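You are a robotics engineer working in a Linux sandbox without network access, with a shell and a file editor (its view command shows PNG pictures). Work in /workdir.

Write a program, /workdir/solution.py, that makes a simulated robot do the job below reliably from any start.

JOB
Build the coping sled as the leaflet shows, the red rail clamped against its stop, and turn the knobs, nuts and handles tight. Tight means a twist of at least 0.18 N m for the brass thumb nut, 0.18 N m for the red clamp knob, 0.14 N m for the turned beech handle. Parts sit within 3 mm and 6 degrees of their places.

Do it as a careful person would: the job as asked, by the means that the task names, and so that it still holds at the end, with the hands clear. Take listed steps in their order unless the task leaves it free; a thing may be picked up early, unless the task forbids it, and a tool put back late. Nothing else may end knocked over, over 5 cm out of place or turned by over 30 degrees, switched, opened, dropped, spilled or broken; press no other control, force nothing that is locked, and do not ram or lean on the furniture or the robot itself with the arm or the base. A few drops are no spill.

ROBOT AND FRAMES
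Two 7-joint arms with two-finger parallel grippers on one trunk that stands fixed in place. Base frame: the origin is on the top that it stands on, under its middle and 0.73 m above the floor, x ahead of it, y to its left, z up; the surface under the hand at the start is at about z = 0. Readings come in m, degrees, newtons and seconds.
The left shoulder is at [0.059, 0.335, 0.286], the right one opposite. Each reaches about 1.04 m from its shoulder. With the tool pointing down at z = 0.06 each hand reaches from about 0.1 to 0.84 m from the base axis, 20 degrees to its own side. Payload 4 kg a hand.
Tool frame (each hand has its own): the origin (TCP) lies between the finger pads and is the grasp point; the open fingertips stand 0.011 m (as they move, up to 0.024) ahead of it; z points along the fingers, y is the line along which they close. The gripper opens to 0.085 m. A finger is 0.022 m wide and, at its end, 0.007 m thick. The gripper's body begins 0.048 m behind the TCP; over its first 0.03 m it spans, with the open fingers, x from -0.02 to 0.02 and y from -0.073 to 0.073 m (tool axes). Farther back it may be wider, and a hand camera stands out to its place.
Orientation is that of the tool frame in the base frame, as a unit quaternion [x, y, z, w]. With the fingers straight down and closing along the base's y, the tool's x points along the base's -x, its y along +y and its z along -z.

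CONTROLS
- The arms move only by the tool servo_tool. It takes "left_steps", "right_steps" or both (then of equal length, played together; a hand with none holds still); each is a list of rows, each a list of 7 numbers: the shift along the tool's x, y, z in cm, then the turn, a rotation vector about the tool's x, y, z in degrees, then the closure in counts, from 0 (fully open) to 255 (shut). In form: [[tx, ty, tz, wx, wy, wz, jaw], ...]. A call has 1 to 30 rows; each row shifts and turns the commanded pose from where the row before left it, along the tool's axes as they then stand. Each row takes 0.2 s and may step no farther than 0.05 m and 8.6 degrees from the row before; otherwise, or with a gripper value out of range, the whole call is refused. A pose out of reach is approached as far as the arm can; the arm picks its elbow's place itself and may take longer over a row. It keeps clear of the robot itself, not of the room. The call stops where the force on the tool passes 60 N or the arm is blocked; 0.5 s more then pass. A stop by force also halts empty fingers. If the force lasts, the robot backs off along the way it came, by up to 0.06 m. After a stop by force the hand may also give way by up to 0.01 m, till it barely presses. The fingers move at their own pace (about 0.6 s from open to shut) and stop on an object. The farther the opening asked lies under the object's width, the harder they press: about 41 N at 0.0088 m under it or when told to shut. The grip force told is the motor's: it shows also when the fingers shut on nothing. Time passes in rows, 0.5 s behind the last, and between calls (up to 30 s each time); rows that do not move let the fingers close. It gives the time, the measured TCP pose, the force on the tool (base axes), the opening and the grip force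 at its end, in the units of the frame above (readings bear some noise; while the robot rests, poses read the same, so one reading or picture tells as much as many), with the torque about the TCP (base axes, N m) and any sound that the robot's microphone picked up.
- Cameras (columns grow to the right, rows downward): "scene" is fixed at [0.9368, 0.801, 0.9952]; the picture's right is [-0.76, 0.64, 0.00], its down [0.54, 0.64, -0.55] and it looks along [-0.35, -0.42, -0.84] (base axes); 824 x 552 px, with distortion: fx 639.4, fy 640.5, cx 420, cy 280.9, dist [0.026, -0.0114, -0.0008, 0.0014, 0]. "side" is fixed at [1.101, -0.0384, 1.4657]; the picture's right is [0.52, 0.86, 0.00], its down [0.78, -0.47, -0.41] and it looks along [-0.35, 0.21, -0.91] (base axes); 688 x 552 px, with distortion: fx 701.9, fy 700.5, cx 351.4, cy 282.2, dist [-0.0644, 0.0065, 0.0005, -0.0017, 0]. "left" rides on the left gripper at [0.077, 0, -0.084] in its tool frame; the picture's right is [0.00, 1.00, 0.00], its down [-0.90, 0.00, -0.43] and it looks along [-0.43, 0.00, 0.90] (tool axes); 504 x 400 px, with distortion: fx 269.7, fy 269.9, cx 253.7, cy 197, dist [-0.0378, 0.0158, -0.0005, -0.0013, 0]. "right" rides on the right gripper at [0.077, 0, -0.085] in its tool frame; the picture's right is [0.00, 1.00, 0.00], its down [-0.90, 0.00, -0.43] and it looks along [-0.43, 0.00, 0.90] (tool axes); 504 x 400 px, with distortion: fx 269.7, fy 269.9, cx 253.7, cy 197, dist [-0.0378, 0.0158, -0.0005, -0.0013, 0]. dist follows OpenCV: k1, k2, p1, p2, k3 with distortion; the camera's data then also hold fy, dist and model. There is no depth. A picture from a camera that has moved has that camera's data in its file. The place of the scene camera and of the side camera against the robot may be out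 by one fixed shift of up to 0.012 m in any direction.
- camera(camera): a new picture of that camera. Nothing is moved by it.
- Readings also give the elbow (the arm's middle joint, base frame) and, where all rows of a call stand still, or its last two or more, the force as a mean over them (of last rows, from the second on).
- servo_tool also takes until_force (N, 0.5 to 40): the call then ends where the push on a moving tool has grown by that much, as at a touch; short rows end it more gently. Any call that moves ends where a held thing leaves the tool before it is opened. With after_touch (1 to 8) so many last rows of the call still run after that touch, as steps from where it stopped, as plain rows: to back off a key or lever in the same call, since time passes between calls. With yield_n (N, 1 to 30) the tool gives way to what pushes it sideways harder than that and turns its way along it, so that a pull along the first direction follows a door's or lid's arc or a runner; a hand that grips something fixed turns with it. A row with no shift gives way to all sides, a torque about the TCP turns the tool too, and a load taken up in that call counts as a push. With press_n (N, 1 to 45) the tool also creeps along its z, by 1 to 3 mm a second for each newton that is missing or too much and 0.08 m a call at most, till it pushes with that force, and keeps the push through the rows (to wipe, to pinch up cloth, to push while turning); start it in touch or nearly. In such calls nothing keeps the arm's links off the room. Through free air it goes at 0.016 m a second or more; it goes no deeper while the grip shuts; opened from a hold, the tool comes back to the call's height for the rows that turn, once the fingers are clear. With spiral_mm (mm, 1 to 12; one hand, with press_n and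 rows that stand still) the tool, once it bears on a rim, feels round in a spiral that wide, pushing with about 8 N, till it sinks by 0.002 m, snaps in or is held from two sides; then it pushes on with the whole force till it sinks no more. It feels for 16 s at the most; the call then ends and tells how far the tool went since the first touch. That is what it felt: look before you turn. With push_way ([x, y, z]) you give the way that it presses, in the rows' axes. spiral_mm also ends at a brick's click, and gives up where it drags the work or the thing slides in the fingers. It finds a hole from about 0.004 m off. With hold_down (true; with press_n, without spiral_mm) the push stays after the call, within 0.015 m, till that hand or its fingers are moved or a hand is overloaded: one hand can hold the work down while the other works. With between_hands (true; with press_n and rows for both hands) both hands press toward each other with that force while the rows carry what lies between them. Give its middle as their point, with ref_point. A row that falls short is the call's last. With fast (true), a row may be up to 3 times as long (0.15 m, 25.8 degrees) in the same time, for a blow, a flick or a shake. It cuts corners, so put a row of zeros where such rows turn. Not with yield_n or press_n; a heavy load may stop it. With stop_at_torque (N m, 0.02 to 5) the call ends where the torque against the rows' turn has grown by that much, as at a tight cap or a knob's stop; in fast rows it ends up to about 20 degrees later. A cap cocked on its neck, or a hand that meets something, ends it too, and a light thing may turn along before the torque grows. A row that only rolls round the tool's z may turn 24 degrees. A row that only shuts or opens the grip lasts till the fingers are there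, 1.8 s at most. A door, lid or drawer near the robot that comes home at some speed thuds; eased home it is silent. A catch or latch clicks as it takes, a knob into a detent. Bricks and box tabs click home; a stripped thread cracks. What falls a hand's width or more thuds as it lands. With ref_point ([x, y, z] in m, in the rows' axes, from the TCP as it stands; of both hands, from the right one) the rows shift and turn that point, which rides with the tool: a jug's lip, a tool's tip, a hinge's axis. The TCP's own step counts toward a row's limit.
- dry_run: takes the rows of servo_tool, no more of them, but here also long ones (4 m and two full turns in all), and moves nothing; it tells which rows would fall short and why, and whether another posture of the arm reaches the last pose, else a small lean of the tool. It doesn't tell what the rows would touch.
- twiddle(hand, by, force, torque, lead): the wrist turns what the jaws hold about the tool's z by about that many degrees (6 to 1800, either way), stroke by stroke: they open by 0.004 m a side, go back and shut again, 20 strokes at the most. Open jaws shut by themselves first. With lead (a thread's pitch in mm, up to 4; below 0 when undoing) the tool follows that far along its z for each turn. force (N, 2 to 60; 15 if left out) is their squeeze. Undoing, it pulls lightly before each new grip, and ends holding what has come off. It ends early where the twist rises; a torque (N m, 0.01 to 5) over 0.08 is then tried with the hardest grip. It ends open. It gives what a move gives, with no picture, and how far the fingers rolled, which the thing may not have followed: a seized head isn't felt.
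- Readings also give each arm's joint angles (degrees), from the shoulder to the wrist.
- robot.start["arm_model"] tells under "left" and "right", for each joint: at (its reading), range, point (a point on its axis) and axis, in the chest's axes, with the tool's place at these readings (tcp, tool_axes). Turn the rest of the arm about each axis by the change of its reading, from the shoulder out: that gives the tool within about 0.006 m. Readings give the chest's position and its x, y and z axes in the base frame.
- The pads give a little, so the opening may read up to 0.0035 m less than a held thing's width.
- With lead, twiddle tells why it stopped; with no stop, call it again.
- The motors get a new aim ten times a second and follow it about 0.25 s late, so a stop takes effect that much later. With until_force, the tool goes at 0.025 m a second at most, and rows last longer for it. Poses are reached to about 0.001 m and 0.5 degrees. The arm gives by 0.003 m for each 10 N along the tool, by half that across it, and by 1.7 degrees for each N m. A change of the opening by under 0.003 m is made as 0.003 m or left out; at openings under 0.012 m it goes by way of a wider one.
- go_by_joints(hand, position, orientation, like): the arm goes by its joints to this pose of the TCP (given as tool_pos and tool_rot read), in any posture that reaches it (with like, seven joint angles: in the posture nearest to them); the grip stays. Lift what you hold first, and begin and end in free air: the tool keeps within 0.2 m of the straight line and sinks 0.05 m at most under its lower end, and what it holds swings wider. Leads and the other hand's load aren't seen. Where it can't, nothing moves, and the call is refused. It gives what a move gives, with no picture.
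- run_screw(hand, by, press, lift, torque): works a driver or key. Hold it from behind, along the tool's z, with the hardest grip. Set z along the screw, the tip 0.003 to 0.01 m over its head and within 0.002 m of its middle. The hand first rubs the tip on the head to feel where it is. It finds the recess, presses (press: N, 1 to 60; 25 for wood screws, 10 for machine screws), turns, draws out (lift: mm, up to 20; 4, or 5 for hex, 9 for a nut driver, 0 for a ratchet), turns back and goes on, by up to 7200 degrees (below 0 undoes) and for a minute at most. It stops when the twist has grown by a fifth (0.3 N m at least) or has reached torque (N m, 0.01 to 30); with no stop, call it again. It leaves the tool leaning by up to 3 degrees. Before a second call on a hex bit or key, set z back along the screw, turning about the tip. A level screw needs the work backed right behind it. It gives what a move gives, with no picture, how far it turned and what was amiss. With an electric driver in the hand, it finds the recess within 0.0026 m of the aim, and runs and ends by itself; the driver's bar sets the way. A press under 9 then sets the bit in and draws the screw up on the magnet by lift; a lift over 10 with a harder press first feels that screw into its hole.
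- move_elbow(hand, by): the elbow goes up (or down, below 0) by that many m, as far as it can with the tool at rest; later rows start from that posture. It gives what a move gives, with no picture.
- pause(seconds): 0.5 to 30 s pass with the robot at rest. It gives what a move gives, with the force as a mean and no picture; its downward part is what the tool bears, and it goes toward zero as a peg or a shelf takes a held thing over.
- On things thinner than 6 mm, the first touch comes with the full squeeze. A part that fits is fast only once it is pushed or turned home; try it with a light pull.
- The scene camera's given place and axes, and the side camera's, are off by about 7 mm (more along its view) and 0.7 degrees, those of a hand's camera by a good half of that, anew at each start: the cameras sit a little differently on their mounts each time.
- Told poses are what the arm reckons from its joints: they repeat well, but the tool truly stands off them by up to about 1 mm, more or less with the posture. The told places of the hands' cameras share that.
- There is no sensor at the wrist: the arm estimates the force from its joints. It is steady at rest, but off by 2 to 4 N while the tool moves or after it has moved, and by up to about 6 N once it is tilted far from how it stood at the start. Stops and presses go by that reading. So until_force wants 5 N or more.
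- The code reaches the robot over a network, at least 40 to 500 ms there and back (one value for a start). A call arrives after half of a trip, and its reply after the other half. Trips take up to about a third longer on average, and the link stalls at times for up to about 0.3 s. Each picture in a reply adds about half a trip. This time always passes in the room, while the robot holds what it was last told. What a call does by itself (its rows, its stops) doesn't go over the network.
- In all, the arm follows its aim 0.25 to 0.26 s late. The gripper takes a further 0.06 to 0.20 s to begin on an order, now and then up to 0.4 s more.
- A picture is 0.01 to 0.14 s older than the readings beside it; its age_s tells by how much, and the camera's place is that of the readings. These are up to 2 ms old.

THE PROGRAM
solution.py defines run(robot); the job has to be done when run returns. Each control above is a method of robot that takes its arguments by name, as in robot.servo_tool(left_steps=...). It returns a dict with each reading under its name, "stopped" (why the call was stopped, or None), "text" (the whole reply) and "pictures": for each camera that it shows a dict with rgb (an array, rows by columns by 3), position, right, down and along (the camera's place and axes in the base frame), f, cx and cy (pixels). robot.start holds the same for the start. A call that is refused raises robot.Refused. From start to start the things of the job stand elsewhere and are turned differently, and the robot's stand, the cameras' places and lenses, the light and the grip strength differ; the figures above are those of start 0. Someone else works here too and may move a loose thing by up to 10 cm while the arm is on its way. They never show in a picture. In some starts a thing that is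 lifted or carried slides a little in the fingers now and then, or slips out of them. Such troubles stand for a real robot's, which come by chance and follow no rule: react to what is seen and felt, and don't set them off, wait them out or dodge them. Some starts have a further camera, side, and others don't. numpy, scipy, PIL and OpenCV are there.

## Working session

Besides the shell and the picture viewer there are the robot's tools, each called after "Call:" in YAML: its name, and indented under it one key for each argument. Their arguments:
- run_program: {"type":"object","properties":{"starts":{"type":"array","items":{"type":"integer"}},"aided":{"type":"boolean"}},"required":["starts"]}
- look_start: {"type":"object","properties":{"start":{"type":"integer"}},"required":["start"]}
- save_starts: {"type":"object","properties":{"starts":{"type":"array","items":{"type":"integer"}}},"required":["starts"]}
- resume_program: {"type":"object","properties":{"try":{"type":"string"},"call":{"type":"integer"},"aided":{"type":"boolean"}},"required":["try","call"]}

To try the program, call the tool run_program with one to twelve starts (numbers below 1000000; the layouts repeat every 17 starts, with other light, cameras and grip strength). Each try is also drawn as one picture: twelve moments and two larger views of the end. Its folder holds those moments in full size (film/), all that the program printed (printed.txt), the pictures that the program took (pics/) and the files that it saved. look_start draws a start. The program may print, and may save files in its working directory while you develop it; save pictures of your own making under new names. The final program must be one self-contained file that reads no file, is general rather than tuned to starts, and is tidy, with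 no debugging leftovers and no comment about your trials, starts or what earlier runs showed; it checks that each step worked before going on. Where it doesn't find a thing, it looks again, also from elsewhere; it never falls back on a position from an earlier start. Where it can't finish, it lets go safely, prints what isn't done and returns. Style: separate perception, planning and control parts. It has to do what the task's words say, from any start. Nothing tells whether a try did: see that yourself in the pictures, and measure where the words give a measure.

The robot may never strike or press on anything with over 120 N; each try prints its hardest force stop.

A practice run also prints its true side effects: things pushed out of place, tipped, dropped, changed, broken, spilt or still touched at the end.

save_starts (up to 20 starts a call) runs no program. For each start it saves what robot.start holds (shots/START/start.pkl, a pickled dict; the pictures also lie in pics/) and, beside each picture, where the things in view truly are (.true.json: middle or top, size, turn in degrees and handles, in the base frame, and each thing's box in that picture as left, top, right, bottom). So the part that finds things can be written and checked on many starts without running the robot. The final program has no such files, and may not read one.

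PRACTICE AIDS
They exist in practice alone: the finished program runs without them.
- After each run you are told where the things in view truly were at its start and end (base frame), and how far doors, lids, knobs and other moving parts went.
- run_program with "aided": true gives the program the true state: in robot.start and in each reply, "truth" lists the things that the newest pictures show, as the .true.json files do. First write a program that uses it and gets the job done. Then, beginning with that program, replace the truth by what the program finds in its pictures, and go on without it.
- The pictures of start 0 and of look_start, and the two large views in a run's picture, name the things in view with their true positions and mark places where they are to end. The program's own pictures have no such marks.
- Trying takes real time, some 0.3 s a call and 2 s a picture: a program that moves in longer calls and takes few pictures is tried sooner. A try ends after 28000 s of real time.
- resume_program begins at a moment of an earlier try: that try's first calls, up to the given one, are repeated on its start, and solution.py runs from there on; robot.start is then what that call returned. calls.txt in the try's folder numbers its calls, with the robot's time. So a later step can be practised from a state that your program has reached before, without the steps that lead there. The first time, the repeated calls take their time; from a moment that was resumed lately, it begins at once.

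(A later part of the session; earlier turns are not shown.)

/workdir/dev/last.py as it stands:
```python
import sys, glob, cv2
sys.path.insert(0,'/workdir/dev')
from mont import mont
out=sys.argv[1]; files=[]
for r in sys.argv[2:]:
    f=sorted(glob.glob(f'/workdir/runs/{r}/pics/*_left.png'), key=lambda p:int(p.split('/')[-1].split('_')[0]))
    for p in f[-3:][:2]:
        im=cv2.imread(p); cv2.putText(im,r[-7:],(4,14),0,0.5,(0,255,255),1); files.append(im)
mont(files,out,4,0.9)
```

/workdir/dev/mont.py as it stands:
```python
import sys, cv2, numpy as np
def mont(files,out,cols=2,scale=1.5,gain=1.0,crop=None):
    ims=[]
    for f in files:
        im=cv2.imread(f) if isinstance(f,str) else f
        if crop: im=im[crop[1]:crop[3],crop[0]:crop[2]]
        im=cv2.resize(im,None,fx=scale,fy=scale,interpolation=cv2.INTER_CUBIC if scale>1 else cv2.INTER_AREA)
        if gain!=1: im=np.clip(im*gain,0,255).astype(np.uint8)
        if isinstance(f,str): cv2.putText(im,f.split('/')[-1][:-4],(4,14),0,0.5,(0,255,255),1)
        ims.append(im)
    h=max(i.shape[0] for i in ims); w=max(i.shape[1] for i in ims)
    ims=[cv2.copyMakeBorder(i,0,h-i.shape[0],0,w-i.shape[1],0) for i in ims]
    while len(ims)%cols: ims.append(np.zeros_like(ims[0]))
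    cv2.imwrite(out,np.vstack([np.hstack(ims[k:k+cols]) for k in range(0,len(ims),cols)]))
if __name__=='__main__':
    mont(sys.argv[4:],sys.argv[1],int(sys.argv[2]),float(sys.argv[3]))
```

```bash
cd /workdir; cat > /tmp/ends.txt <<'EOF'
53: sled base middle [0.549, 0.172, 0.037], turned 172.0 degrees; amber visor middle [0.541, 0.107, 0.057], turned 172.0 degrees; red trial rail middle [0.549, 0.166, 0.024], turned -8.0 degrees; pine backer block middle [0.505, 0.135, 0.024], turned 172.0 degrees; clamp bar middle [0.553, 0.191, 0.041], turned -8.0 degrees; walnut fence block middle [0.517, 0.218, 0.019], turned -8.0 degrees; yellow locking peg middle [0.509, 0.156, 0.027], turned -27.0 degrees; black collar middle [0.591, 0.187, 0.03], turned -109.0 degrees; visor pillar middle [0.654, 0.09, 0.033], turned 158.0 degrees; nylon washer middle [0.654, 0.091, 0.063], turned 59.0 degrees; walnut fence block middle [0.593, 0.208, 0.019], turned 172.0 degrees; yellow locking peg middle [0.503, 0.114, 0.027], turned 126.0 degrees; black collar middle [0.514, 0.197, 0.03], turned 13.0 degrees; visor pillar middle [0.427, 0.123, 0.033], turned -156.0 degrees; nylon washer middle [0.427, 0.123, 0.063], turned 63.0 degrees; brass thumb nut middle [0.654, 0.091, 0.074], turned 10.0 degrees
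58: sled base middle [0.547, 0.179, 0.037], turned 90.0 degrees; amber visor middle [0.482, 0.179, 0.057], turned -90.0 degrees; red trial rail middle [0.541, 0.179, 0.024], turned 90.0 degrees; pine backer block middle [0.504, 0.217, 0.024], turned 90.0 degrees; clamp bar middle [0.567, 0.179, 0.041], turned 91.0 degrees; walnut fence block middle [0.588, 0.218, 0.019], turned 90.0 degrees; yellow locking peg middle [0.525, 0.217, 0.027], turned -101.0 degrees; black collar middle [0.567, 0.217, 0.03], turned 54.0 degrees; visor pillar middle [0.481, 0.294, 0.033], turned 136.0 degrees; nylon washer middle [0.481, 0.294, 0.063], turned 82.0 degrees; walnut fence block middle [0.588, 0.14, 0.019], turned -89.0 degrees; yellow locking peg middle [0.483, 0.217, 0.027], turned 106.0 degrees; black collar middle [0.567, 0.14, 0.03], turned -134.0 degrees; visor pillar middle [0.482, 0.064, 0.033], turned 106.0 degrees; nylon washer middle [0.482, 0.063, 0.063], turned 41.0 degrees; brass thumb nut middle [0.48, 0.294, 0.074], turned 179.0 degrees
59: sled base middle [0.492, 0.187, 0.037], turned 93.0 degrees; amber visor middle [0.426, 0.183, 0.057], turned -87.0 degrees; red trial rail middle [0.486, 0.187, 0.024], turned 93.0 degrees; pine backer block middle [0.446, 0.223, 0.024], turned 93.0 degrees; clamp bar middle [0.511, 0.188, 0.041], turned 93.0 degrees; walnut fence block middle [0.53, 0.229, 0.019], turned -87.0 degrees; yellow locking peg middle [0.467, 0.224, 0.027], turned -99.0 degrees; black collar middle [0.514, 0.15, 0.03], turned -19.0 degrees; visor pillar middle [0.433, 0.069, 0.033], turned 80.0 degrees; nylon washer middle [0.419, 0.298, 0.063], turned 69.0 degrees; walnut fence block middle [0.535, 0.151, 0.019], turned -87.0 degrees; yellow locking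 peg middle [0.426, 0.222, 0.027], turned -32.0 degrees; black collar middle [0.509, 0.227, 0.03], turned -68.0 degrees; visor pillar middle [0.419, 0.298, 0.033], turned 90.0 degrees; nylon washer middle [0.433, 0.069, 0.063], turned 25.0 degrees; brass thumb nut middle [0.419, 0.298, 0.074], turned -85.0 degrees
60: sled base middle [0.521, 0.169, 0.037], turned -82.0 degrees; amber visor middle [0.586, 0.177, 0.057], turned 98.0 degrees; red trial rail middle [0.527, 0.17, 0.024], turned 98.0 degrees; pine backer block middle [0.569, 0.137, 0.024], turned 98.0 degrees; clamp bar middle [0.501, 0.166, 0.041], turned -82.0 degrees; walnut fence block middle [0.486, 0.125, 0.019], turned 98.0 degrees; yellow locking peg middle [0.548, 0.134, 0.027], turned 88.0 degrees; black collar middle [0.507, 0.129, 0.03], turned 1.0 degrees; visor pillar middle [0.572, 0.292, 0.033], turned -42.0 degrees; nylon washer middle [0.571, 0.292, 0.063], turned 64.0 degrees; walnut fence block middle [0.475, 0.202, 0.019], turned 98.0 degrees; yellow locking peg middle [0.59, 0.14, 0.027], turned -127.0 degrees; black collar middle [0.496, 0.204, 0.03], turned 44.0 degrees; visor pillar middle [0.603, 0.064, 0.033], turned -109.0 degrees; nylon washer middle [0.602, 0.064, 0.063], turned 47.0 degrees; brass thumb nut middle [0.602, 0.064, 0.074], turned 97.0 degrees
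61: sled base middle [0.568, 0.166, 0.037], turned -94.0 degrees; amber visor middle [0.633, 0.161, 0.057], turned -94.0 degrees; red trial rail middle [0.574, 0.166, 0.024], turned 86.0 degrees; pine backer block middle [0.608, 0.125, 0.024], turned 86.0 degrees; clamp bar middle [0.548, 0.167, 0.041], turned -94.0 degrees; walnut fence block middle [0.525, 0.131, 0.019], turned 86.0 degrees; yellow locking peg middle [0.587, 0.127, 0.027], turned -103.0 degrees; black collar middle [0.545, 0.129, 0.03], turned -11.0 degrees; visor pillar middle [0.641, 0.276, 0.033], turned -98.0 degrees; nylon washer middle [0.641, 0.276, 0.063], turned 73.0 degrees; walnut fence block middle [0.53, 0.208, 0.019], turned 86.0 degrees; yellow locking peg middle [0.629, 0.124, 0.027], turned 70.0 degrees; black collar middle [0.55, 0.206, 0.03], turned -57.0 degrees; visor pillar middle [0.626, 0.048, 0.033], turned 151.0 degrees; nylon washer middle [0.626, 0.047, 0.063], turned 47.0 degrees; brass thumb nut middle [0.626, 0.047, 0.074], turned -83.0 degrees
62: sled base middle [0.588, 0.182, 0.037], turned 107.0 degrees; amber visor middle [0.525, 0.162, 0.057], turned 107.0 degrees; red trial rail middle [0.582, 0.18, 0.024], turned 107.0 degrees; pine backer block middle [0.535, 0.206, 0.024], turned 107.0 degrees; clamp bar middle [0.607, 0.187, 0.041], turned 108.0 degrees; walnut fence block middle [0.616, 0.231, 0.019], turned 107.0 degrees; yellow locking peg middle [0.515, 0.199, 0.027], turned 105.0 degrees; black collar middle [0.595, 0.224, 0.03], turned -132.0 degrees; visor pillar middle [0.49, 0.271, 0.033], turned -6.0 degrees; nylon washer middle [0.49, 0.271, 0.063], turned 49.0 degrees; walnut fence block middle [0.639, 0.157, 0.019], turned -73.0 degrees; yellow locking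 peg middle [0.555, 0.212, 0.027], turned 122.0 degrees; black collar middle [0.619, 0.151, 0.03], turned -171.0 degrees; visor pillar middle [0.559, 0.052, 0.033], turned -70.0 degrees; nylon washer middle [0.559, 0.052, 0.063], turned 35.0 degrees; brass thumb nut middle [0.49, 0.272, 0.074], turned 83.0 degrees
63: sled base middle [0.558, 0.173, 0.037], turned 8.0 degrees; amber visor middle [0.548, 0.238, 0.057], turned 8.0 degrees; red trial rail middle [0.558, 0.179, 0.024], turned 8.0 degrees; pine backer block middle [0.59, 0.221, 0.024], turned -171.0 degrees; clamp bar middle [0.562, 0.153, 0.041], turned -172.0 degrees; walnut fence block middle [0.602, 0.138, 0.019], turned -172.0 degrees; yellow locking peg middle [0.587, 0.241, 0.027], turned -1.0 degrees; black collar middle [0.523, 0.147, 0.03], turned -74.0 degrees; visor pillar middle [0.662, 0.254, 0.033], turned -73.0 degrees; nylon washer middle [0.435, 0.222, 0.063], turned 45.0 degrees; walnut fence block middle [0.526, 0.127, 0.019], turned -172.0 degrees; yellow locking peg middle [0.593, 0.2, 0.027], turned -123.0 degrees; black collar middle [0.599, 0.158, 0.03], turned 48.0 degrees; visor pillar middle [0.435, 0.221, 0.033], turned 138.0 degrees; nylon washer middle [0.663, 0.254, 0.063], turned 21.0 degrees; brass thumb nut middle [0.435, 0.222, 0.074], turned 20.0 degrees
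64: sled base middle [0.589, 0.184, 0.037], turned -100.0 degrees; amber visor middle [0.654, 0.173, 0.057], turned 80.0 degrees; red trial rail middle [0.595, 0.183, 0.024], turned 80.0 degrees; pine backer block middle [0.625, 0.138, 0.024], turned -100.0 degrees; clamp bar middle [0.57, 0.187, 0.041], turned 80.0 degrees; walnut fence block middle [0.543, 0.152, 0.019], turned -100.0 degrees; yellow locking peg middle [0.605, 0.142, 0.027], turned -73.0 degrees; black collar middle [0.576, 0.225, 0.03], turned -170.0 degrees; visor pillar middle [0.674, 0.286, 0.033], turned 15.0 degrees; nylon washer middle [0.674, 0.285, 0.063], turned 66.0 degrees; walnut fence block middle [0.556, 0.229, 0.019], turned 80.0 degrees; yellow locking peg middle [0.646, 0.135, 0.027], turned 157.0 degrees; black collar middle [0.564, 0.149, 0.03], turned -60.0 degrees; visor pillar middle [0.635, 0.059, 0.033], turned -165.0 degrees; nylon washer middle [0.635, 0.059, 0.063], turned 43.0 degrees; brass thumb nut middle [0.635, 0.059, 0.074], turned 144.0 degrees
65: sled base middle [0.545, 0.162, 0.037], turned 177.0 degrees; amber visor middle [0.542, 0.097, 0.057], turned 177.0 degrees; red trial rail middle [0.545, 0.156, 0.024], turned 177.0 degrees; pine backer block middle [0.504, 0.121, 0.024], turned 177.0 degrees; clamp bar middle [0.547, 0.181, 0.041], turned -3.0 degrees; walnut fence block middle [0.509, 0.205, 0.019], turned -3.0 degrees; yellow locking peg middle [0.505, 0.142, 0.027], turned -126.0 degrees; black collar middle [0.508, 0.183, 0.03], turned 108.0 degrees; visor pillar middle [0.427, 0.103, 0.033], turned 168.0 degrees; nylon washer middle [0.427, 0.102, 0.063], turned 53.0 degrees; walnut fence block middle [0.586, 0.2, 0.019], turned -3.0 degrees; yellow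 locking peg middle [0.503, 0.1, 0.027], turned 6.0 degrees; black collar middle [0.585, 0.18, 0.03], turned 66.0 degrees; visor pillar middle [0.656, 0.09, 0.033], turned 76.0 degrees; nylon washer middle [0.656, 0.09, 0.063], turned 54.0 degrees; brass thumb nut middle [0.656, 0.09, 0.074], turned -124.0 degrees
66: sled base middle [0.573, 0.206, 0.037], turned 165.0 degrees; amber visor middle [0.556, 0.142, 0.057], turned -15.0 degrees; red trial rail middle [0.571, 0.2, 0.024], turned 165.0 degrees; pine backer block middle [0.524, 0.174, 0.024], turned 165.0 degrees; clamp bar middle [0.578, 0.225, 0.041], turned 164.0 degrees; walnut fence block middle [0.546, 0.255, 0.019], turned -15.0 degrees; yellow locking peg middle [0.519, 0.154, 0.027], turned -106.0 degrees; black collar middle [0.541, 0.235, 0.03], turned -48.0 degrees; visor pillar middle [0.667, 0.112, 0.033], turned -55.0 degrees; nylon washer middle [0.666, 0.112, 0.063], turned 40.0 degrees; walnut fence block middle [0.621, 0.235, 0.019], turned -16.0 degrees; yellow locking peg middle [0.53, 0.195, 0.027], turned -168.0 degrees; black collar middle [0.615, 0.215, 0.03], turned -43.0 degrees; visor pillar middle [0.445, 0.173, 0.033], turned 53.0 degrees; nylon washer middle [0.445, 0.173, 0.063], turned 47.0 degrees; brass thumb nut middle [0.666, 0.112, 0.074], turned 26.0 degrees
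67: sled base middle [0.527, 0.222, 0.037], turned 88.0 degrees; amber visor middle [0.461, 0.224, 0.057], turned 88.0 degrees; red trial rail middle [0.521, 0.222, 0.024], turned 88.0 degrees; pine backer block middle [0.485, 0.261, 0.024], turned 88.0 degrees; clamp bar middle [0.547, 0.22, 0.041], turned 88.0 degrees; walnut fence block middle [0.569, 0.259, 0.019], turned -92.0 degrees; yellow locking peg middle [0.465, 0.262, 0.027], turned 94.0 degrees; black collar middle [0.545, 0.182, 0.03], turned 9.0 degrees; visor pillar middle [0.465, 0.339, 0.033], turned 50.0 degrees; nylon washer middle [0.465, 0.339, 0.063], turned 65.0 degrees; walnut fence block middle [0.567, 0.182, 0.019], turned 88.0 degrees; yellow locking peg middle [0.507, 0.261, 0.027], turned -104.0 degrees; black collar middle [0.548, 0.259, 0.03], turned 151.0 degrees; visor pillar middle [0.457, 0.109, 0.033], turned -162.0 degrees; nylon washer middle [0.457, 0.11, 0.063], turned 36.0 degrees; brass thumb nut middle [0.465, 0.339, 0.074], turned 99.0 degrees
EOF
python3 dev/truth.py < /tmp/ends.txt
python3 dev/last.py /tmp/lastA.png 027_start53 027_start58 027_start59 027_start60 027_start61 027_start62
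python3 dev/last.py /tmp/lastB.png 027_start63 027_start64 027_start65 027_start66 027_start67
grep -n "def tighten" -A75 solution.py
```

```text
53 15 parts; worst 1.5 mm (clamp bar); worst turn 0 ; rail 0.9
58 15 parts; worst 1.1 mm (amber visor); worst turn 1 ; rail 0.4
59 15 parts; worst 1.3 mm (walnut fence block); worst turn 0 ; rail 0.5
60 15 parts; worst 1.3 mm (visor pillar); worst turn 0 ; rail 0.4
61 15 parts; worst 1.2 mm (visor pillar); worst turn 0 ; rail 0.6
62 15 parts; worst 1.1 mm (clamp bar); worst turn 1 ; rail 0.5
63 15 parts; worst 1.2 mm (clamp bar); worst turn 1 ; rail 0.9
64 15 parts; worst 1.4 mm (walnut fence block); worst turn 0 ; rail 0.4
65 15 parts; worst 1.4 mm (clamp bar); worst turn 0 ; rail 0.5
66 15 parts; worst 1.1 mm (walnut fence block); worst turn 1 ; rail 0.6
67 15 parts; worst 1.4 mm (clamp bar); worst turn 0 ; rail 0.5
1985:    def tighten(self, idle):
1986-        """Leans on the held part and turns it on in small steps. Gives how many signs of a tight part it met: two
1987-        for a twist beyond doubt, one for many small ones as where the pads slip. Idle is the twist without a load."""
1988-        self.play([along(LEAN)])
1989-        evidence = 0.0
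1990-        for _ in range(12):
1991-            self.play(rolling(4))
1992-            evidence += self.twist - idle - DOUBT
1993-            if self.twist - idle > TIGHT or not -7 * DOUBT < evidence < 14 * DOUBT:
1994-                break
1995-        return 2 if self.twist - idle > TIGHT else int(evidence > 5 * DOUBT)
1996-
1997-
1998-# ======================================================================================================================
1999-# The job
2000-# ======================================================================================================================
2001-
2002-SURVEY = {  # x, y and the camera's side, for upright looks from 0.21 m up that cover the bench ahead of the leaflet
2003-    "right": [(0.47, -0.03, 90), (0.62, -0.03, 90), (0.60, -0.10, 0), (0.46, -0.12, 0), (0.47, -0.2, -90),
2004-              (0.62, -0.2, -90)],
2005-    "left": [(0.47, 0.62, 90), (0.64, 0.62, 90), (0.66, 0.52, 0), (0.48, 0.52, 0), (0.47, 0.44, -90),
2006-             (0.64, 0.44, -90), (0.55, 0.15, -90), (0.60, 0.19, 0), (0.55, 0.25, 90)],
2007-}
2008-BACK_CORNERS = {"left": (0.3, 0.58), "right": (0.3, -0.24)}
2009-PARKED = {"left": pointing_down((0.5, 0.64, 0.24), 30), "right": pointing_down((0.5, -0.45, 0.24), -15)}
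2010-HOVER = 0.004  # over the top of a stud
2011-FEELERS = [  # where a part is aimed, try by try: mm along the pads, mm across them and thirds of a degree
2012-    (0, 0, 0), (0, 0, 0), (1, 0, 0), (-1, 0, 0), (0, 1, 1), (0, -1, -1), (2, 0, -1), (-2, 0, 1)]
2013-RAIL_PLAY = 0.0012  # how far off its stop the rail may be clamped
2014-PATIENCE = 900  # seconds that may be spent on one place
2015-STROKE = 240  # degrees: whole lobes of a knob, and little enough for the swinging elbow to stay over the leaflet
2016-
2017-
2018-class Job:
2019-    def __init__(self, robot):
2020-        self.scene = Scene()
2021-        self.arms = {hand: Arm(robot, hand) for hand in SHOULDERS}
2022-        self.driven_home = set()  # the places whose parts have been tightened or pushed up to their stop
2023-        self.doubts = 0  # how often in a row the look before a grip has contradicted the scene
2024-
2025-    @property
2026-    def clock(self):
2027-        return max(arm.reply["clock"] for arm in self.arms.values())
2028-
2029-    def hover(self, arm, target):
2030-        """Takes a hand over a tool pose, with the other hand out of the way."""
2031-        for other in self.arms.values():
2032-            if other is not arm and not other.parked:
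2033-                self.fly(other, PARKED[other.hand])
2034-                other.parked = True
2035-        arm.parked = False
2036-        self.fly(arm, target)
2037-
2038-    def fly(self, arm, target):
2039-        path = flight(arm.hand, arm.pose, target, arm.roll, self.scene.relief(), arm.load)
2040-        if path.t[0, 2] - arm.pose.t[2] > 0.005:
2041-            arm.glide(path[0])
2042-        arm.follow(path[1:])
2043-        arm.lift_elbow()
2044-        miss = path[-1].step_from(arm.pose)
2045-        if np.linalg.norm(miss[3:]) > 0.012 or np.linalg.norm(miss[:3]) > 0.05:
2046-            arm.follow(route(arm.hand, arm.pose, path[-1], arm.roll))
2047-
2048-    def views_from(self, arm, poses):
2049-        views = []
2050-        if not arm.load:
2051-            arm.opening = FULL_OPENING
2052-        for pose in poses:
2053-            self.hover(arm, pose)
2054-            views.append(arm.look())
2055-        return views
2056-
2057-    def survey(self, attempt):
2058-        """Views of the whole bench, from other spots at each attempt; beside the leaflet too, once that is found."""
2059-        views, shift = [], turn(UP, 100 * attempt)[:2, 0] * 0.02 * bool(attempt)
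2060-        for hand, looks in SURVEY.items():
```

View /tmp/lastA.png

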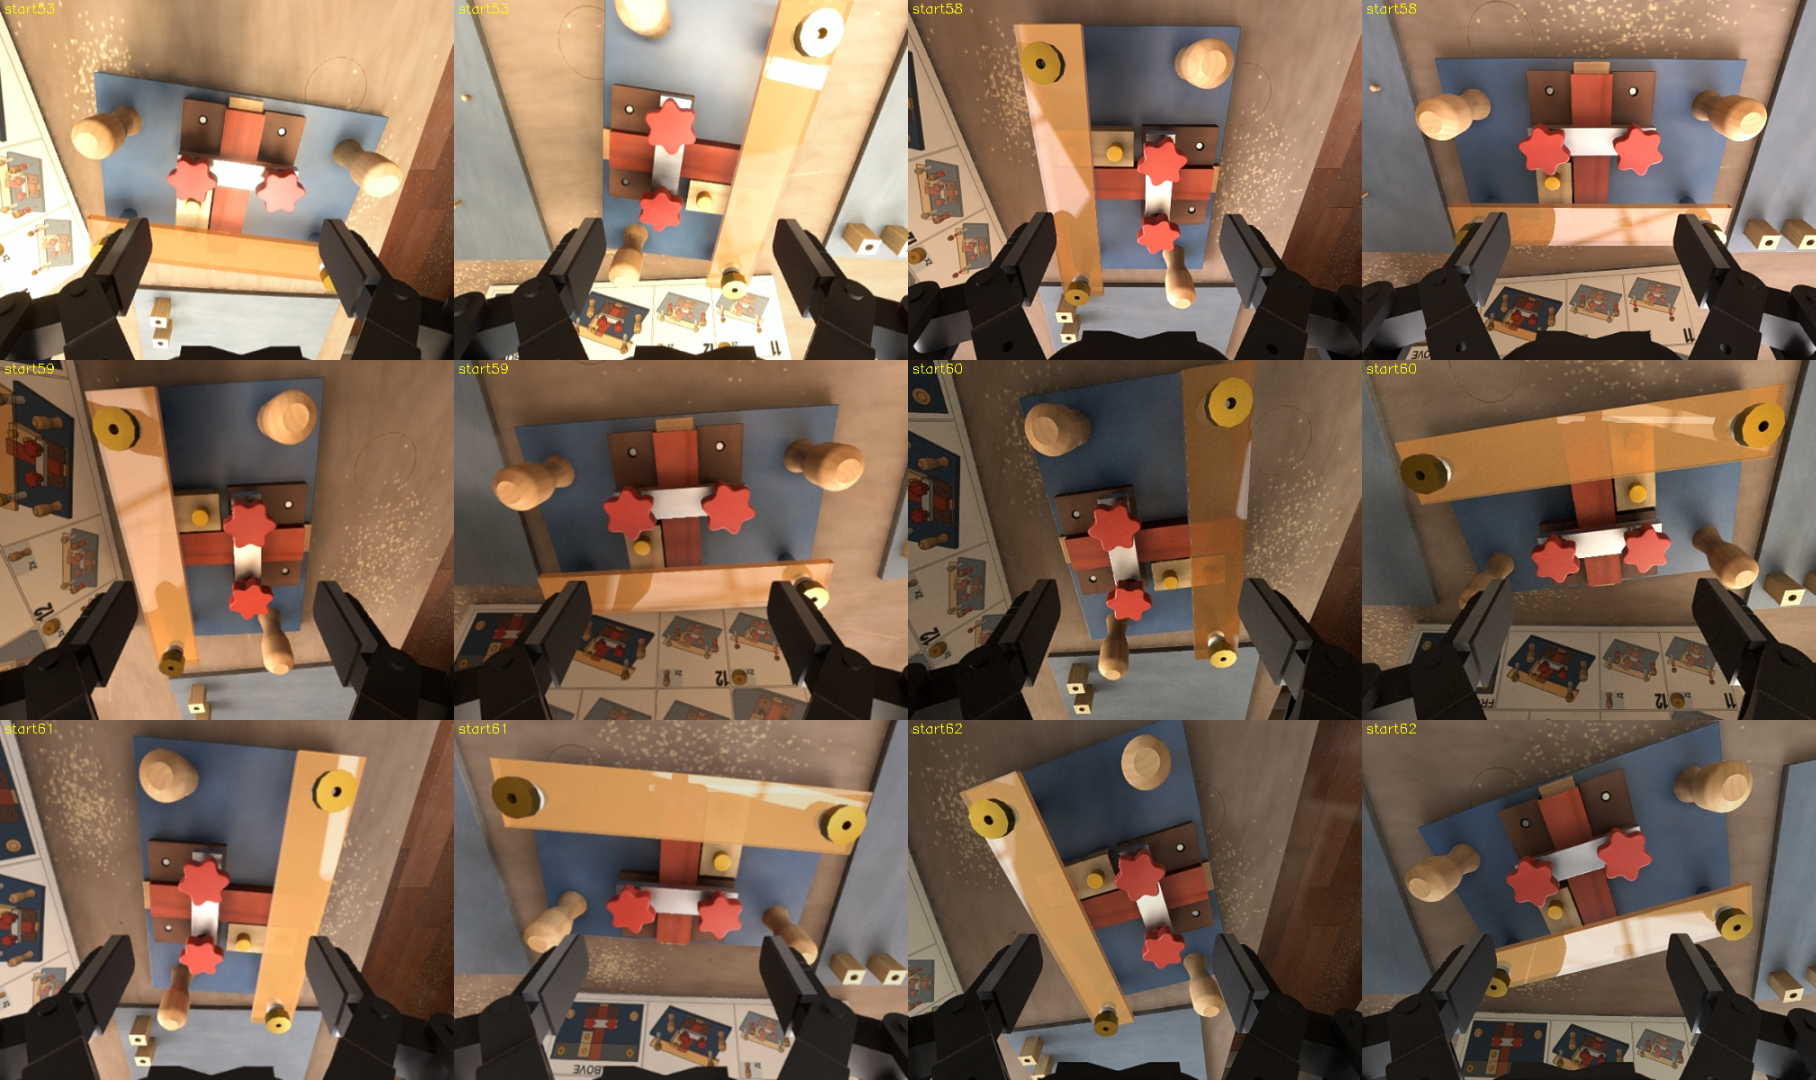

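View /tmp/lastB.png

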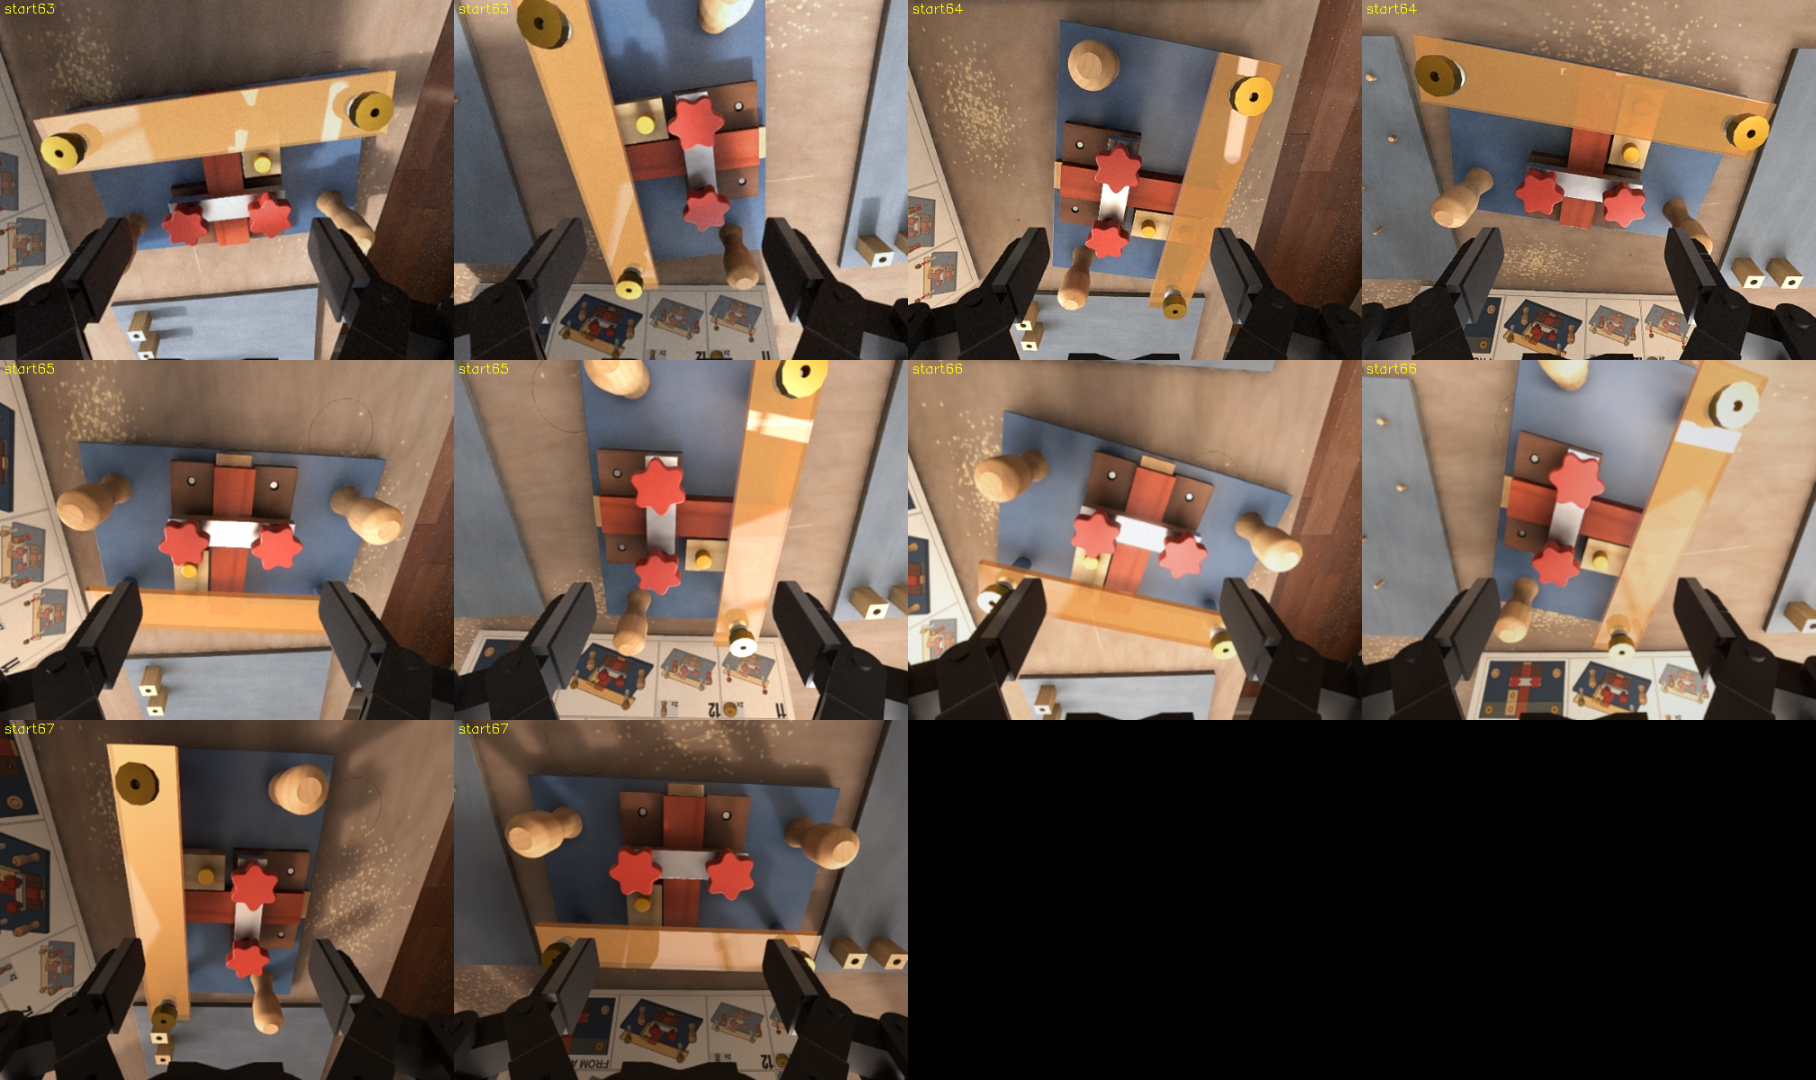

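```bash
cd /workdir; ls -lt dev | head -30; ls -t data | head -20; grep -n "def screw" -A62 solution.py | sed -n 1,130p; ls runs | grep -i "49"; tail -5 runs/027_start61/calls.txt; head -5 runs/027_start61/calls.txt
```

```text
total 1488
-rw-r--r-- 1 agent agent     887 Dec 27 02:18 reg.py
-rw-r--r-- 1 agent agent     291 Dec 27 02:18 glare.py
-rw-r--r-- 1 agent agent    1904 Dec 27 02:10 r53.py
-rw-r--r-- 1 agent agent      35 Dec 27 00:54 cfg.json
-rw-r--r-- 1 agent agent     825 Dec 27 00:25 hold1.py
-rw-r--r-- 1 agent agent     540 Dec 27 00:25 short.py
-rw-r--r-- 1 agent agent     734 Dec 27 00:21 hold2.py
-rw-r--r-- 1 agent agent    1265 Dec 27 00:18 r47c.py
-rw-r--r-- 1 agent agent    1040 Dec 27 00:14 r47b.py
-rw-r--r-- 1 agent agent    1256 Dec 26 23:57 rail1.py
-rw-r--r-- 1 agent agent    1326 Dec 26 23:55 r47.py
-rw-r--r-- 1 agent agent    2280 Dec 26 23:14 nut1.py
-rw-r--r-- 1 agent agent    8617 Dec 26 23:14 debug.py
-rw-r--r-- 1 agent agent     380 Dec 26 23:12 last.py
-rw-r--r-- 1 agent agent    1504 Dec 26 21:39 truth.py
-rw-r--r-- 1 agent agent     369 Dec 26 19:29 t6.py
-rw-r--r-- 1 agent agent     865 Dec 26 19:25 t5.py
-rw-r--r-- 1 agent agent    1213 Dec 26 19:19 u6.py
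-rw-r--r-- 1 agent agent     744 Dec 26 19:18 t4.py
-rw-r--r-- 1 agent agent     633 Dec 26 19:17 c4.py
-rw-r--r-- 1 agent agent    1434 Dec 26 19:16 c3.py
-rw-r--r-- 1 agent agent    1300 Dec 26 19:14 c2.py
-rw-r--r-- 1 agent agent     983 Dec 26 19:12 c1.py
-rw-r--r-- 1 agent agent     291 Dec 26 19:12 t3.py
-rw-r--r-- 1 agent agent    1244 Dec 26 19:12 t2.py
-rw-r--r-- 1 agent agent     590 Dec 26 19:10 t1.py
-rw-r--r-- 1 agent agent     651 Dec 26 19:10 st3.py
-rw-r--r-- 1 agent agent     970 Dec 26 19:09 st2.py
-rw-r--r-- 1 agent agent    1097 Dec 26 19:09 st1.py
solution_clean_v3.py
src_v2
solution_clean_v2.py
src_ctx9_start
solution_clean_v1.py
src_ctx8_start
scene15.pkl
scene13.pkl
scene10.pkl
scene9.pkl
scene6.pkl
scene2.pkl
scene16.pkl
scene14.pkl
scene12.pkl
scene11.pkl
scene8.pkl
scene7.pkl
scene5.pkl
scene4.pkl
1601:    def screwed(self):
1602-        return bool(self.place and self.place.pitch)
1603-
1604-
1605-@dataclass
1606-class Move:
1607-    """One taking and setting down of a part."""
1608-    cost: float
1609-    hand: str
1610-    part: Thing
1611-    start: Pose  # the part's pose
1612-    grip: Pose  # the tool's pose in the part's frame
1613-    width: float
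1614-    take_gap: float
1615-    goal: Goal
1616-    end: Pose
1617-    leave_gap: float
1618-    drop: float
1619-
1620-
1621-def alike(kind, pose):
1622-    """The poses in which a part fills the same space as in this one."""
1623-    if kind.rolls and 5 < pose.tilt < 175:
1624-        pose = pose.turned(UP, signed_angle(pose.R[:, 0], np.cross(UP, pose.axis), pose.axis))
1625-    ends = [pose, pose.turned(EAST, 180)] if kind.either_way_up else [pose]
1626-    return stacked([end.turned(UP, 360 * k / kind.lobes) for end in ends for k in range(kind.lobes)])
1627-
1628-
1629-def width_across(kind, across):
1630-    return round(np.ptp(kind.shape.corners[:, across]), 4)
1631-
1632-
1633-@functools.lru_cache(None)
1634-def grips(name, across, lean, span):
1635-    """Ways to pinch a part across one of its axes with the fingers leaning so far: its width there, and the tool's
1636-    poses in the part's frame with their costs."""
1637-    frame, width = swing(NORTH, np.eye(3)[across]), width_across(KINDS[name], across)
1638-    corners = KINDS[name].shape.corners @ frame
1639-    sides = [corners[side * corners[:, 1] > width / 2 - 0.0004] for side in (-1, 1)]
1640-    left, _, low = np.max([side.min(0) for side in sides], axis=0)
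1641-    right, _, high = np.min([side.max(0) for side in sides], axis=0)
1642-    face = np.array(list(itertools.product(np.linspace(left, right, int((right - left) / 0.003) + 1), [0],
1643-                                           np.linspace(low, high, 12))))
1644-    step, count = (0.006, int(min(right, span) / 0.006)) if right > 0.015 else (0.0025, 5)
1645-    tips = np.array(list(itertools.product(step * np.arange(-count, count + 1), [0],
1646-                                           np.arange(max(low - 0.009, high - 0.03), high + 0.008, 0.00125))))
1647-    R = turn(NORTH, lean) @ turn(EAST, 180)
1648-    sideways, _, ahead = np.moveaxis((face - tips[:, None]) @ R, -1, 0)
1649-    covered = (np.min([PAD[0] / 2 - np.abs(sideways), -ahead, ahead + PAD[2]], axis=0) / 0.002).clip(0, 1) + 1e-9
1650-    hold = covered.mean(1) * (high - low) * max((right - left) / PAD[0], 1)
1651-    ideal = min(high - low, 0.014)
1652-    aside, depth, middle = ((covered * value).sum(1) / covered.sum(1) for value in (sideways, -ahead, face[:, 0]))
1653-    costs = 1.5 * (1 - hold / ideal).clip(0) + 20 * np.abs(aside) + 8 * depth + 150 * middle ** 2
1654-    firm = hold > max(0.35 * ideal, 0.002)
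1655-    places = (tips[firm] - fingertip(width) * R[:, 2]) @ frame.T
1656-    return width, Pose(np.tile(frame @ R, (len(places), 1, 1)), places), costs[firm]
1657-
1658-
1659-def needed_lift(relief, tools, width, margin):
1660-    """For tool poses that differ by small shifts: how far each has to rise for the hand to clear the things."""
1661-    lift = np.full(len(tools.t), -1.0)
1662-    low, high = tools.t.min(0), tools.t.max(0)
1663-    spread = 30 * int(np.ceil(((high - low)[:2].max() / 2 / MM + 10) / 30))
--
2210:    def screw(self, move, turns):
2211-        """Screws the held part down by strokes, of which about so many turns are to go, and tightens it.
2212-        It is taken as tight after two signs of that in a row, or three if they come early."""
2213-        arm, place = self.arms[move.hand], move.goal.place
2214-        low, idle = self.seat(move).t[2], [arm.twist]
2215-        to_go, rolled, resists, signs = 360 * turns, self.rolled(move), False, 0
2216-        for _ in range(int(to_go / STROKE) + 12):
2217-            tightening = resists
2218-            stopped = not tightening and arm.stroke(STROKE / 2 - rolled, place.pitch * MM)
2219-            sign = tightening and arm.tighten(np.median(idle))
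2220-            turned = self.rolled(move) - rolled
2221-            to_go, rolled, signs = to_go - turned, rolled + turned, sign and signs + sign
2222-            if signs >= (2 if to_go < 150 else 3):
2223-                self.driven_home.add(place)
2224-                arm.play([along(-LEAN / 2)])
2225-                return
2226-            resists = sign if tightening else stopped or to_go < 90
2227-            back = 60 * round((rolled + STROKE / 2) / 60)
2228-            arm.regrip(max(low - arm.pose.t[2], 0.001) if stopped or sign else LEAN, back, move.width)
2229-            rolled -= back
2230-            idle.append(arm.twist)
2231-        if to_go < -720:
2232-            print(f"Not sure: a {place.name} has had all its turns, but doesn't feel tight.")
2233-            self.driven_home.add(place)
2234-
2235-    def leave_in_place(self, move):
2236-        """Lets go of the held part at its place and looks at how it sits there."""
2237-        arm, place, scene = self.arms[move.hand], move.goal.place, self.scene
2238-        part = self.let_go(move)
2239-        left = scene.on_base(part)
2240-        caught = place not in self.driven_home if place.pitch else left.t[2] - place.pose.t[2] > move.drop + 0.002
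2241-        part.on_base = place.upright(left, place.pose.t[2])
2242-        seen = self.watch(arm, part, placed)
2243-        redone = any(LEAFLET.index(other.place) > LEAFLET.index(place) for other in scene.built)
2244-        blocks = [other for other in scene.unsecured if other.kind.form == "block"]
2245-        if caught or redone or not seen or not scene.part_at(place) or scene.out_of_place(blocks, [arm.view], 1):
2246-            self.look_round(part.pose.t)
2247-
2248-    def drive_home(self, move, height):
2249-        """Screws the held part down by a height (mm) or pushes it up to its stop, as its place asks, and lets go."""
2250-        arm, place = self.arms[move.hand], move.goal.place
2251-        if place.pitch:
2252-            arm.lift_elbow(0.05)
2253-            self.screw(move, np.clip(height / place.pitch, 0, place.turns))
2254-        if place.slide:
2255-            arm.glide(raised(self.seat(move, -1.6), arm.pose.t[2]).shifted(0.0005 * UP))
2256-            self.driven_home.add(place)
2257-        self.leave_in_place(move)
2258-
2259-    def advance(self, place):
2260-        """Makes one move toward filling a place; tells whether there was any to make."""
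2261-        scene, part = self.scene, self.scene.part_at(place)
2262-        seated = part and place.seats(scene.on_base(part))
2263-        if seated and (place in self.driven_home or not (place.pitch or place.slide)):
2264-            scene.build_in(part, place)
2265-            return True
2266-        self.driven_home.discard(place)
2267-        move = plan_hold(part, place, scene) if part else plan(place, scene)
2268-        if part and place.slide and not move:
2269-            print(f"Not sure: the {part.name} may be off its stop, and there is no room to take hold of it.")
2270-            scene.build_in(part, place)
2271-            return True
2272-        if not move:
022_start49
023_start49
1046 1864.6 s camera
1047 1867.7 s servo_tool
1048 1867.8 s camera
1049 1872.7 s servo_tool
1050 1873.8 s servo_tool
1 4.7 s servo_tool
2 7.8 s servo_tool
3 8.0 s camera
4 9.7 s servo_tool
5 9.8 s camera
```

```bash
cd /workdir; sed -n 2130,2342p solution.py
```

```text
        self.watch(arm)
        target = move.end.shifted((move.drop or -0.001) * UP) @ arm.load.pose.inverse()
        arm.glide(raised(target, arm.pose.t[2]))
        arm.feel(target.shifted(0.006 * UP), 6)
        arm.feel(target, 5, gently=True)
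        part = self.let_go(move)
        part.pose, part.rests = move.end, part.rests + 1
        if not self.watch(arm, part) or part.pose.tilt > 10:
            self.look_round(move.end.t)
        self.scene.settle([part])

    def put_back(self, move):
        self.rest(replace(move, end=move.start, leave_gap=move.take_gap, drop=0))

    def seat(self, move, short=0.0):
        """The tool's pose for the held part to sit in its place, or so many millimetres short of its stop."""
        place, load = move.goal.place, self.arms[move.hand].load
        on_base = Pose(turn(UP, heading(move.goal.base.R.T @ move.end.R[:, 0])), place.pose.t + short * MM * NORTH)
        return self.scene.base.pose @ on_base @ load.pose.inverse()

    def insert(self, move):
        """Lowers the held part into its place, or onto its thread, feeling about if it is stopped on the way.
        Tells whether it is in, or so far in that it finds its own way once it is let go of."""
        arm, place = self.arms[move.hand], move.goal.place
        top = place.travel * MM
        depth = top - 0.0025 if place.pitch else move.drop or -0.001
        self.hover(arm, self.seat(move, place.slide))
        if not self.watch(arm):
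            self.look_round(self.scene.base.pose.t)
            self.hover(arm, self.seat(move, place.slide))
            if not self.watch(arm):
                return False
        height = top + HOVER
        arm.glide(raised(self.seat(move, place.slide), arm.pose.t[2]))
        arm.feel(self.seat(move, place.slide).shifted(height * UP), 8)
        for attempt, (along_pads, across, yaw) in enumerate(FEELERS):
            self.watch(arm)
            seat = self.seat(move, place.slide)
            shift = turn(UP, heading(arm.pose.R[:, 1])) @ (across, along_pads, 0) * MM
            entry = aim = seat.nudged(np.r_[0, 0, 0.006 * yaw, shift])
            miss = self.scene.backer_miss(place, arm.view)
            if miss is not None and height > top - 0.004:
                entry = aim.shifted(miss)
            elif miss is not None:  # the peg is in the backer and has taken it along
                entry = aim = seat.shifted((arm.pose.t - seat.t) * (1, 1, 0) - miss)
            arm.settle(entry.shifted(height * UP))
            entered = max(height - HOVER - 0.004, depth)
            if arm.feel(entry.shifted(entered * UP), 6, gently=True) < 0.002 and entered > depth:
                arm.feel(aim.shifted(depth * UP), 7)
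            above = arm.pose.t[2] - seat.t[2]
            if above < max(depth, 0) + 0.002 or above < top - 0.012 and attempt >= 3:
                return True
            height = min(above, top) + HOVER
            arm.glide(aim.shifted(height * UP))
        return False

    def rolled(self, move):
        """How far the hand has rolled from where it set the held part on its thread."""
        return wrap(heading(self.seat(move).R.T @ self.arms[move.hand].pose.R[:, 0]))

    def start_clamping(self, move):
        """Starts the first knob on its thread, which can jolt the base, and looks at the rail from three sides.
        Tightens the knob if the rail is still against its stop; else leaves it loose and reopens the rail's place."""
        arm, place, rail = self.arms[move.hand], move.goal.place, self.scene.named("rail")[0]
        arm.lift_elbow(0.05)
        arm.stroke(STROKE / 2, place.pitch * MM)
        turns, views = place.turns - self.rolled(move) / 360, [arm.look()]
        for rise, roll in ((LEAN, 0), (0, -STROKE / 2)):
            arm.regrip(rise, 60 * round((self.rolled(move) - roll) / 60), move.width)
            views.append(arm.look())
        gap = self.scene.gap_to_stop(rail, views)
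        if gap < RAIL_PLAY:
            self.screw(move, turns)
            self.leave_in_place(move)
        else:
            print("The rail has left its stop and has to be pushed back.")
            self.leave_in_place(move)
            self.driven_home.discard(rail.place)
            self.scene.reopen(rail, gap)

    def screw(self, move, turns):
        """Screws the held part down by strokes, of which about so many turns are to go, and tightens it.
        It is taken as tight after two signs of that in a row, or three if they come early."""
        arm, place = self.arms[move.hand], move.goal.place
        low, idle = self.seat(move).t[2], [arm.twist]
        to_go, rolled, resists, signs = 360 * turns, self.rolled(move), False, 0
        for _ in range(int(to_go / STROKE) + 12):
            tightening = resists
            stopped = not tightening and arm.stroke(STROKE / 2 - rolled, place.pitch * MM)
            sign = tightening and arm.tighten(np.median(idle))
            turned = self.rolled(move) - rolled
            to_go, rolled, signs = to_go - turned, rolled + turned, sign and signs + sign
            if signs >= (2 if to_go < 150 else 3):
                self.driven_home.add(place)
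                arm.play([along(-LEAN / 2)])
                return
            resists = sign if tightening else stopped or to_go < 90
            back = 60 * round((rolled + STROKE / 2) / 60)
            arm.regrip(max(low - arm.pose.t[2], 0.001) if stopped or sign else LEAN, back, move.width)
            rolled -= back
            idle.append(arm.twist)
        if to_go < -720:
            print(f"Not sure: a {place.name} has had all its turns, but doesn't feel tight.")
            self.driven_home.add(place)

    def leave_in_place(self, move):
        """Lets go of the held part at its place and looks at how it sits there."""
        arm, place, scene = self.arms[move.hand], move.goal.place, self.scene
        part = self.let_go(move)
        left = scene.on_base(part)
        caught = place not in self.driven_home if place.pitch else left.t[2] - place.pose.t[2] > move.drop + 0.002
        part.on_base = place.upright(left, place.pose.t[2])
        seen = self.watch(arm, part, placed)
        redone = any(LEAFLET.index(other.place) > LEAFLET.index(place) for other in scene.built)
        blocks = [other for other in scene.unsecured if other.kind.form == "block"]
        if caught or redone or not seen or not scene.part_at(place) or scene.out_of_place(blocks, [arm.view], 1):
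            self.look_round(part.pose.t)

    def drive_home(self, move, height):
        """Screws the held part down by a height (mm) or pushes it up to its stop, as its place asks, and lets go."""
        arm, place = self.arms[move.hand], move.goal.place
        if place.pitch:
            arm.lift_elbow(0.05)
            self.screw(move, np.clip(height / place.pitch, 0, place.turns))
        if place.slide:
            arm.glide(raised(self.seat(move, -1.6), arm.pose.t[2]).shifted(0.0005 * UP))
            self.driven_home.add(place)
        self.leave_in_place(move)

    def advance(self, place):
        """Makes one move toward filling a place; tells whether there was any to make."""
        scene, part = self.scene, self.scene.part_at(place)
        seated = part and place.seats(scene.on_base(part))
        if seated and (place in self.driven_home or not (place.pitch or place.slide)):
            scene.build_in(part, place)
            return True
        self.driven_home.discard(place)
        move = plan_hold(part, place, scene) if part else plan(place, scene)
        if part and place.slide and not move:
            print(f"Not sure: the {part.name} may be off its stop, and there is no room to take hold of it.")
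            scene.build_in(part, place)
            return True
        if not move:
            return False
        if not self.take(move):
            return True
        if not move.goal.place:
            self.rest(move)
        elif part:
            self.drive_home(move, place.misses(scene.on_base(part))[1])
        elif not self.insert(move):
            self.arms[move.hand].load.failed_by += (move.hand,)
            self.put_back(move)
        elif place is FIRST_CLAMP:
            self.start_clamping(move)
        else:
            self.drive_home(move, place.travel)
        return True

    def build(self):
        """Finds the kit, then fills the places in the leaflet's order as far as that works."""
        if not any(self.scene.learn(self.survey(attempt)) for attempt in range(3)):
            return
        spent, surveys = collections.Counter(), collections.Counter()
        while self.scene.open_places:
            place, began = self.scene.open_places[0], self.clock
            if spent[place] > PATIENCE or surveys[place] > 3:
                break
            try:
                if not self.advance(place):
                    surveys[place] += 1
                    self.look_everywhere(surveys[place])
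            except Mishap as mishap:
                print(f"Looking again: {mishap}.")
                self.lift_hands()
                self.look_round(mishap.spot)
            spent[place] += self.clock - began
        self.inspect()

    def inspect(self):
        """Looks the sled over from several sides and tells of parts that have left their places."""
        arm, built = self.arms["left"], self.scene.built
        views = self.views_from(arm, looks_at(self.scene.base.pose.t, arm.hand, self.scene.relief()))
        self.scene.follow(views, 0.12)
        for part in self.scene.out_of_place(built, views):
            print(f"Not sure: a {part.name} doesn't show in its place.")

    def lift_hands(self):
        for arm in self.arms.values():
            if arm.pose.t[2] < 0.11:
                self.fly(arm, arm.pose)

    def finish(self):
        """Sets down whatever is still held, takes the hands clear and tells what isn't done."""
        for arm in self.arms.values():
            if arm.load:
                arm.load = None
                arm.feel(arm.pose.shifted(-arm.pose.t[2] * UP), 6)
                arm.open(arm.width + 0.008)
        self.lift_hands()
        for arm in self.arms.values():
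            self.fly(arm, PARKED[arm.hand])
        undone = ", ".join(place.name for place in self.scene.open_places)
        print(f"Not built in: {undone}." if undone else "The sled is built.")


def run(robot):
    job = Job(robot)
    try:
        job.build()
    except Exception as error:  # a refused move or the like; the hands still have to let go and get clear
        print(f"Stopping: {error!r}")
    job.finish()
```

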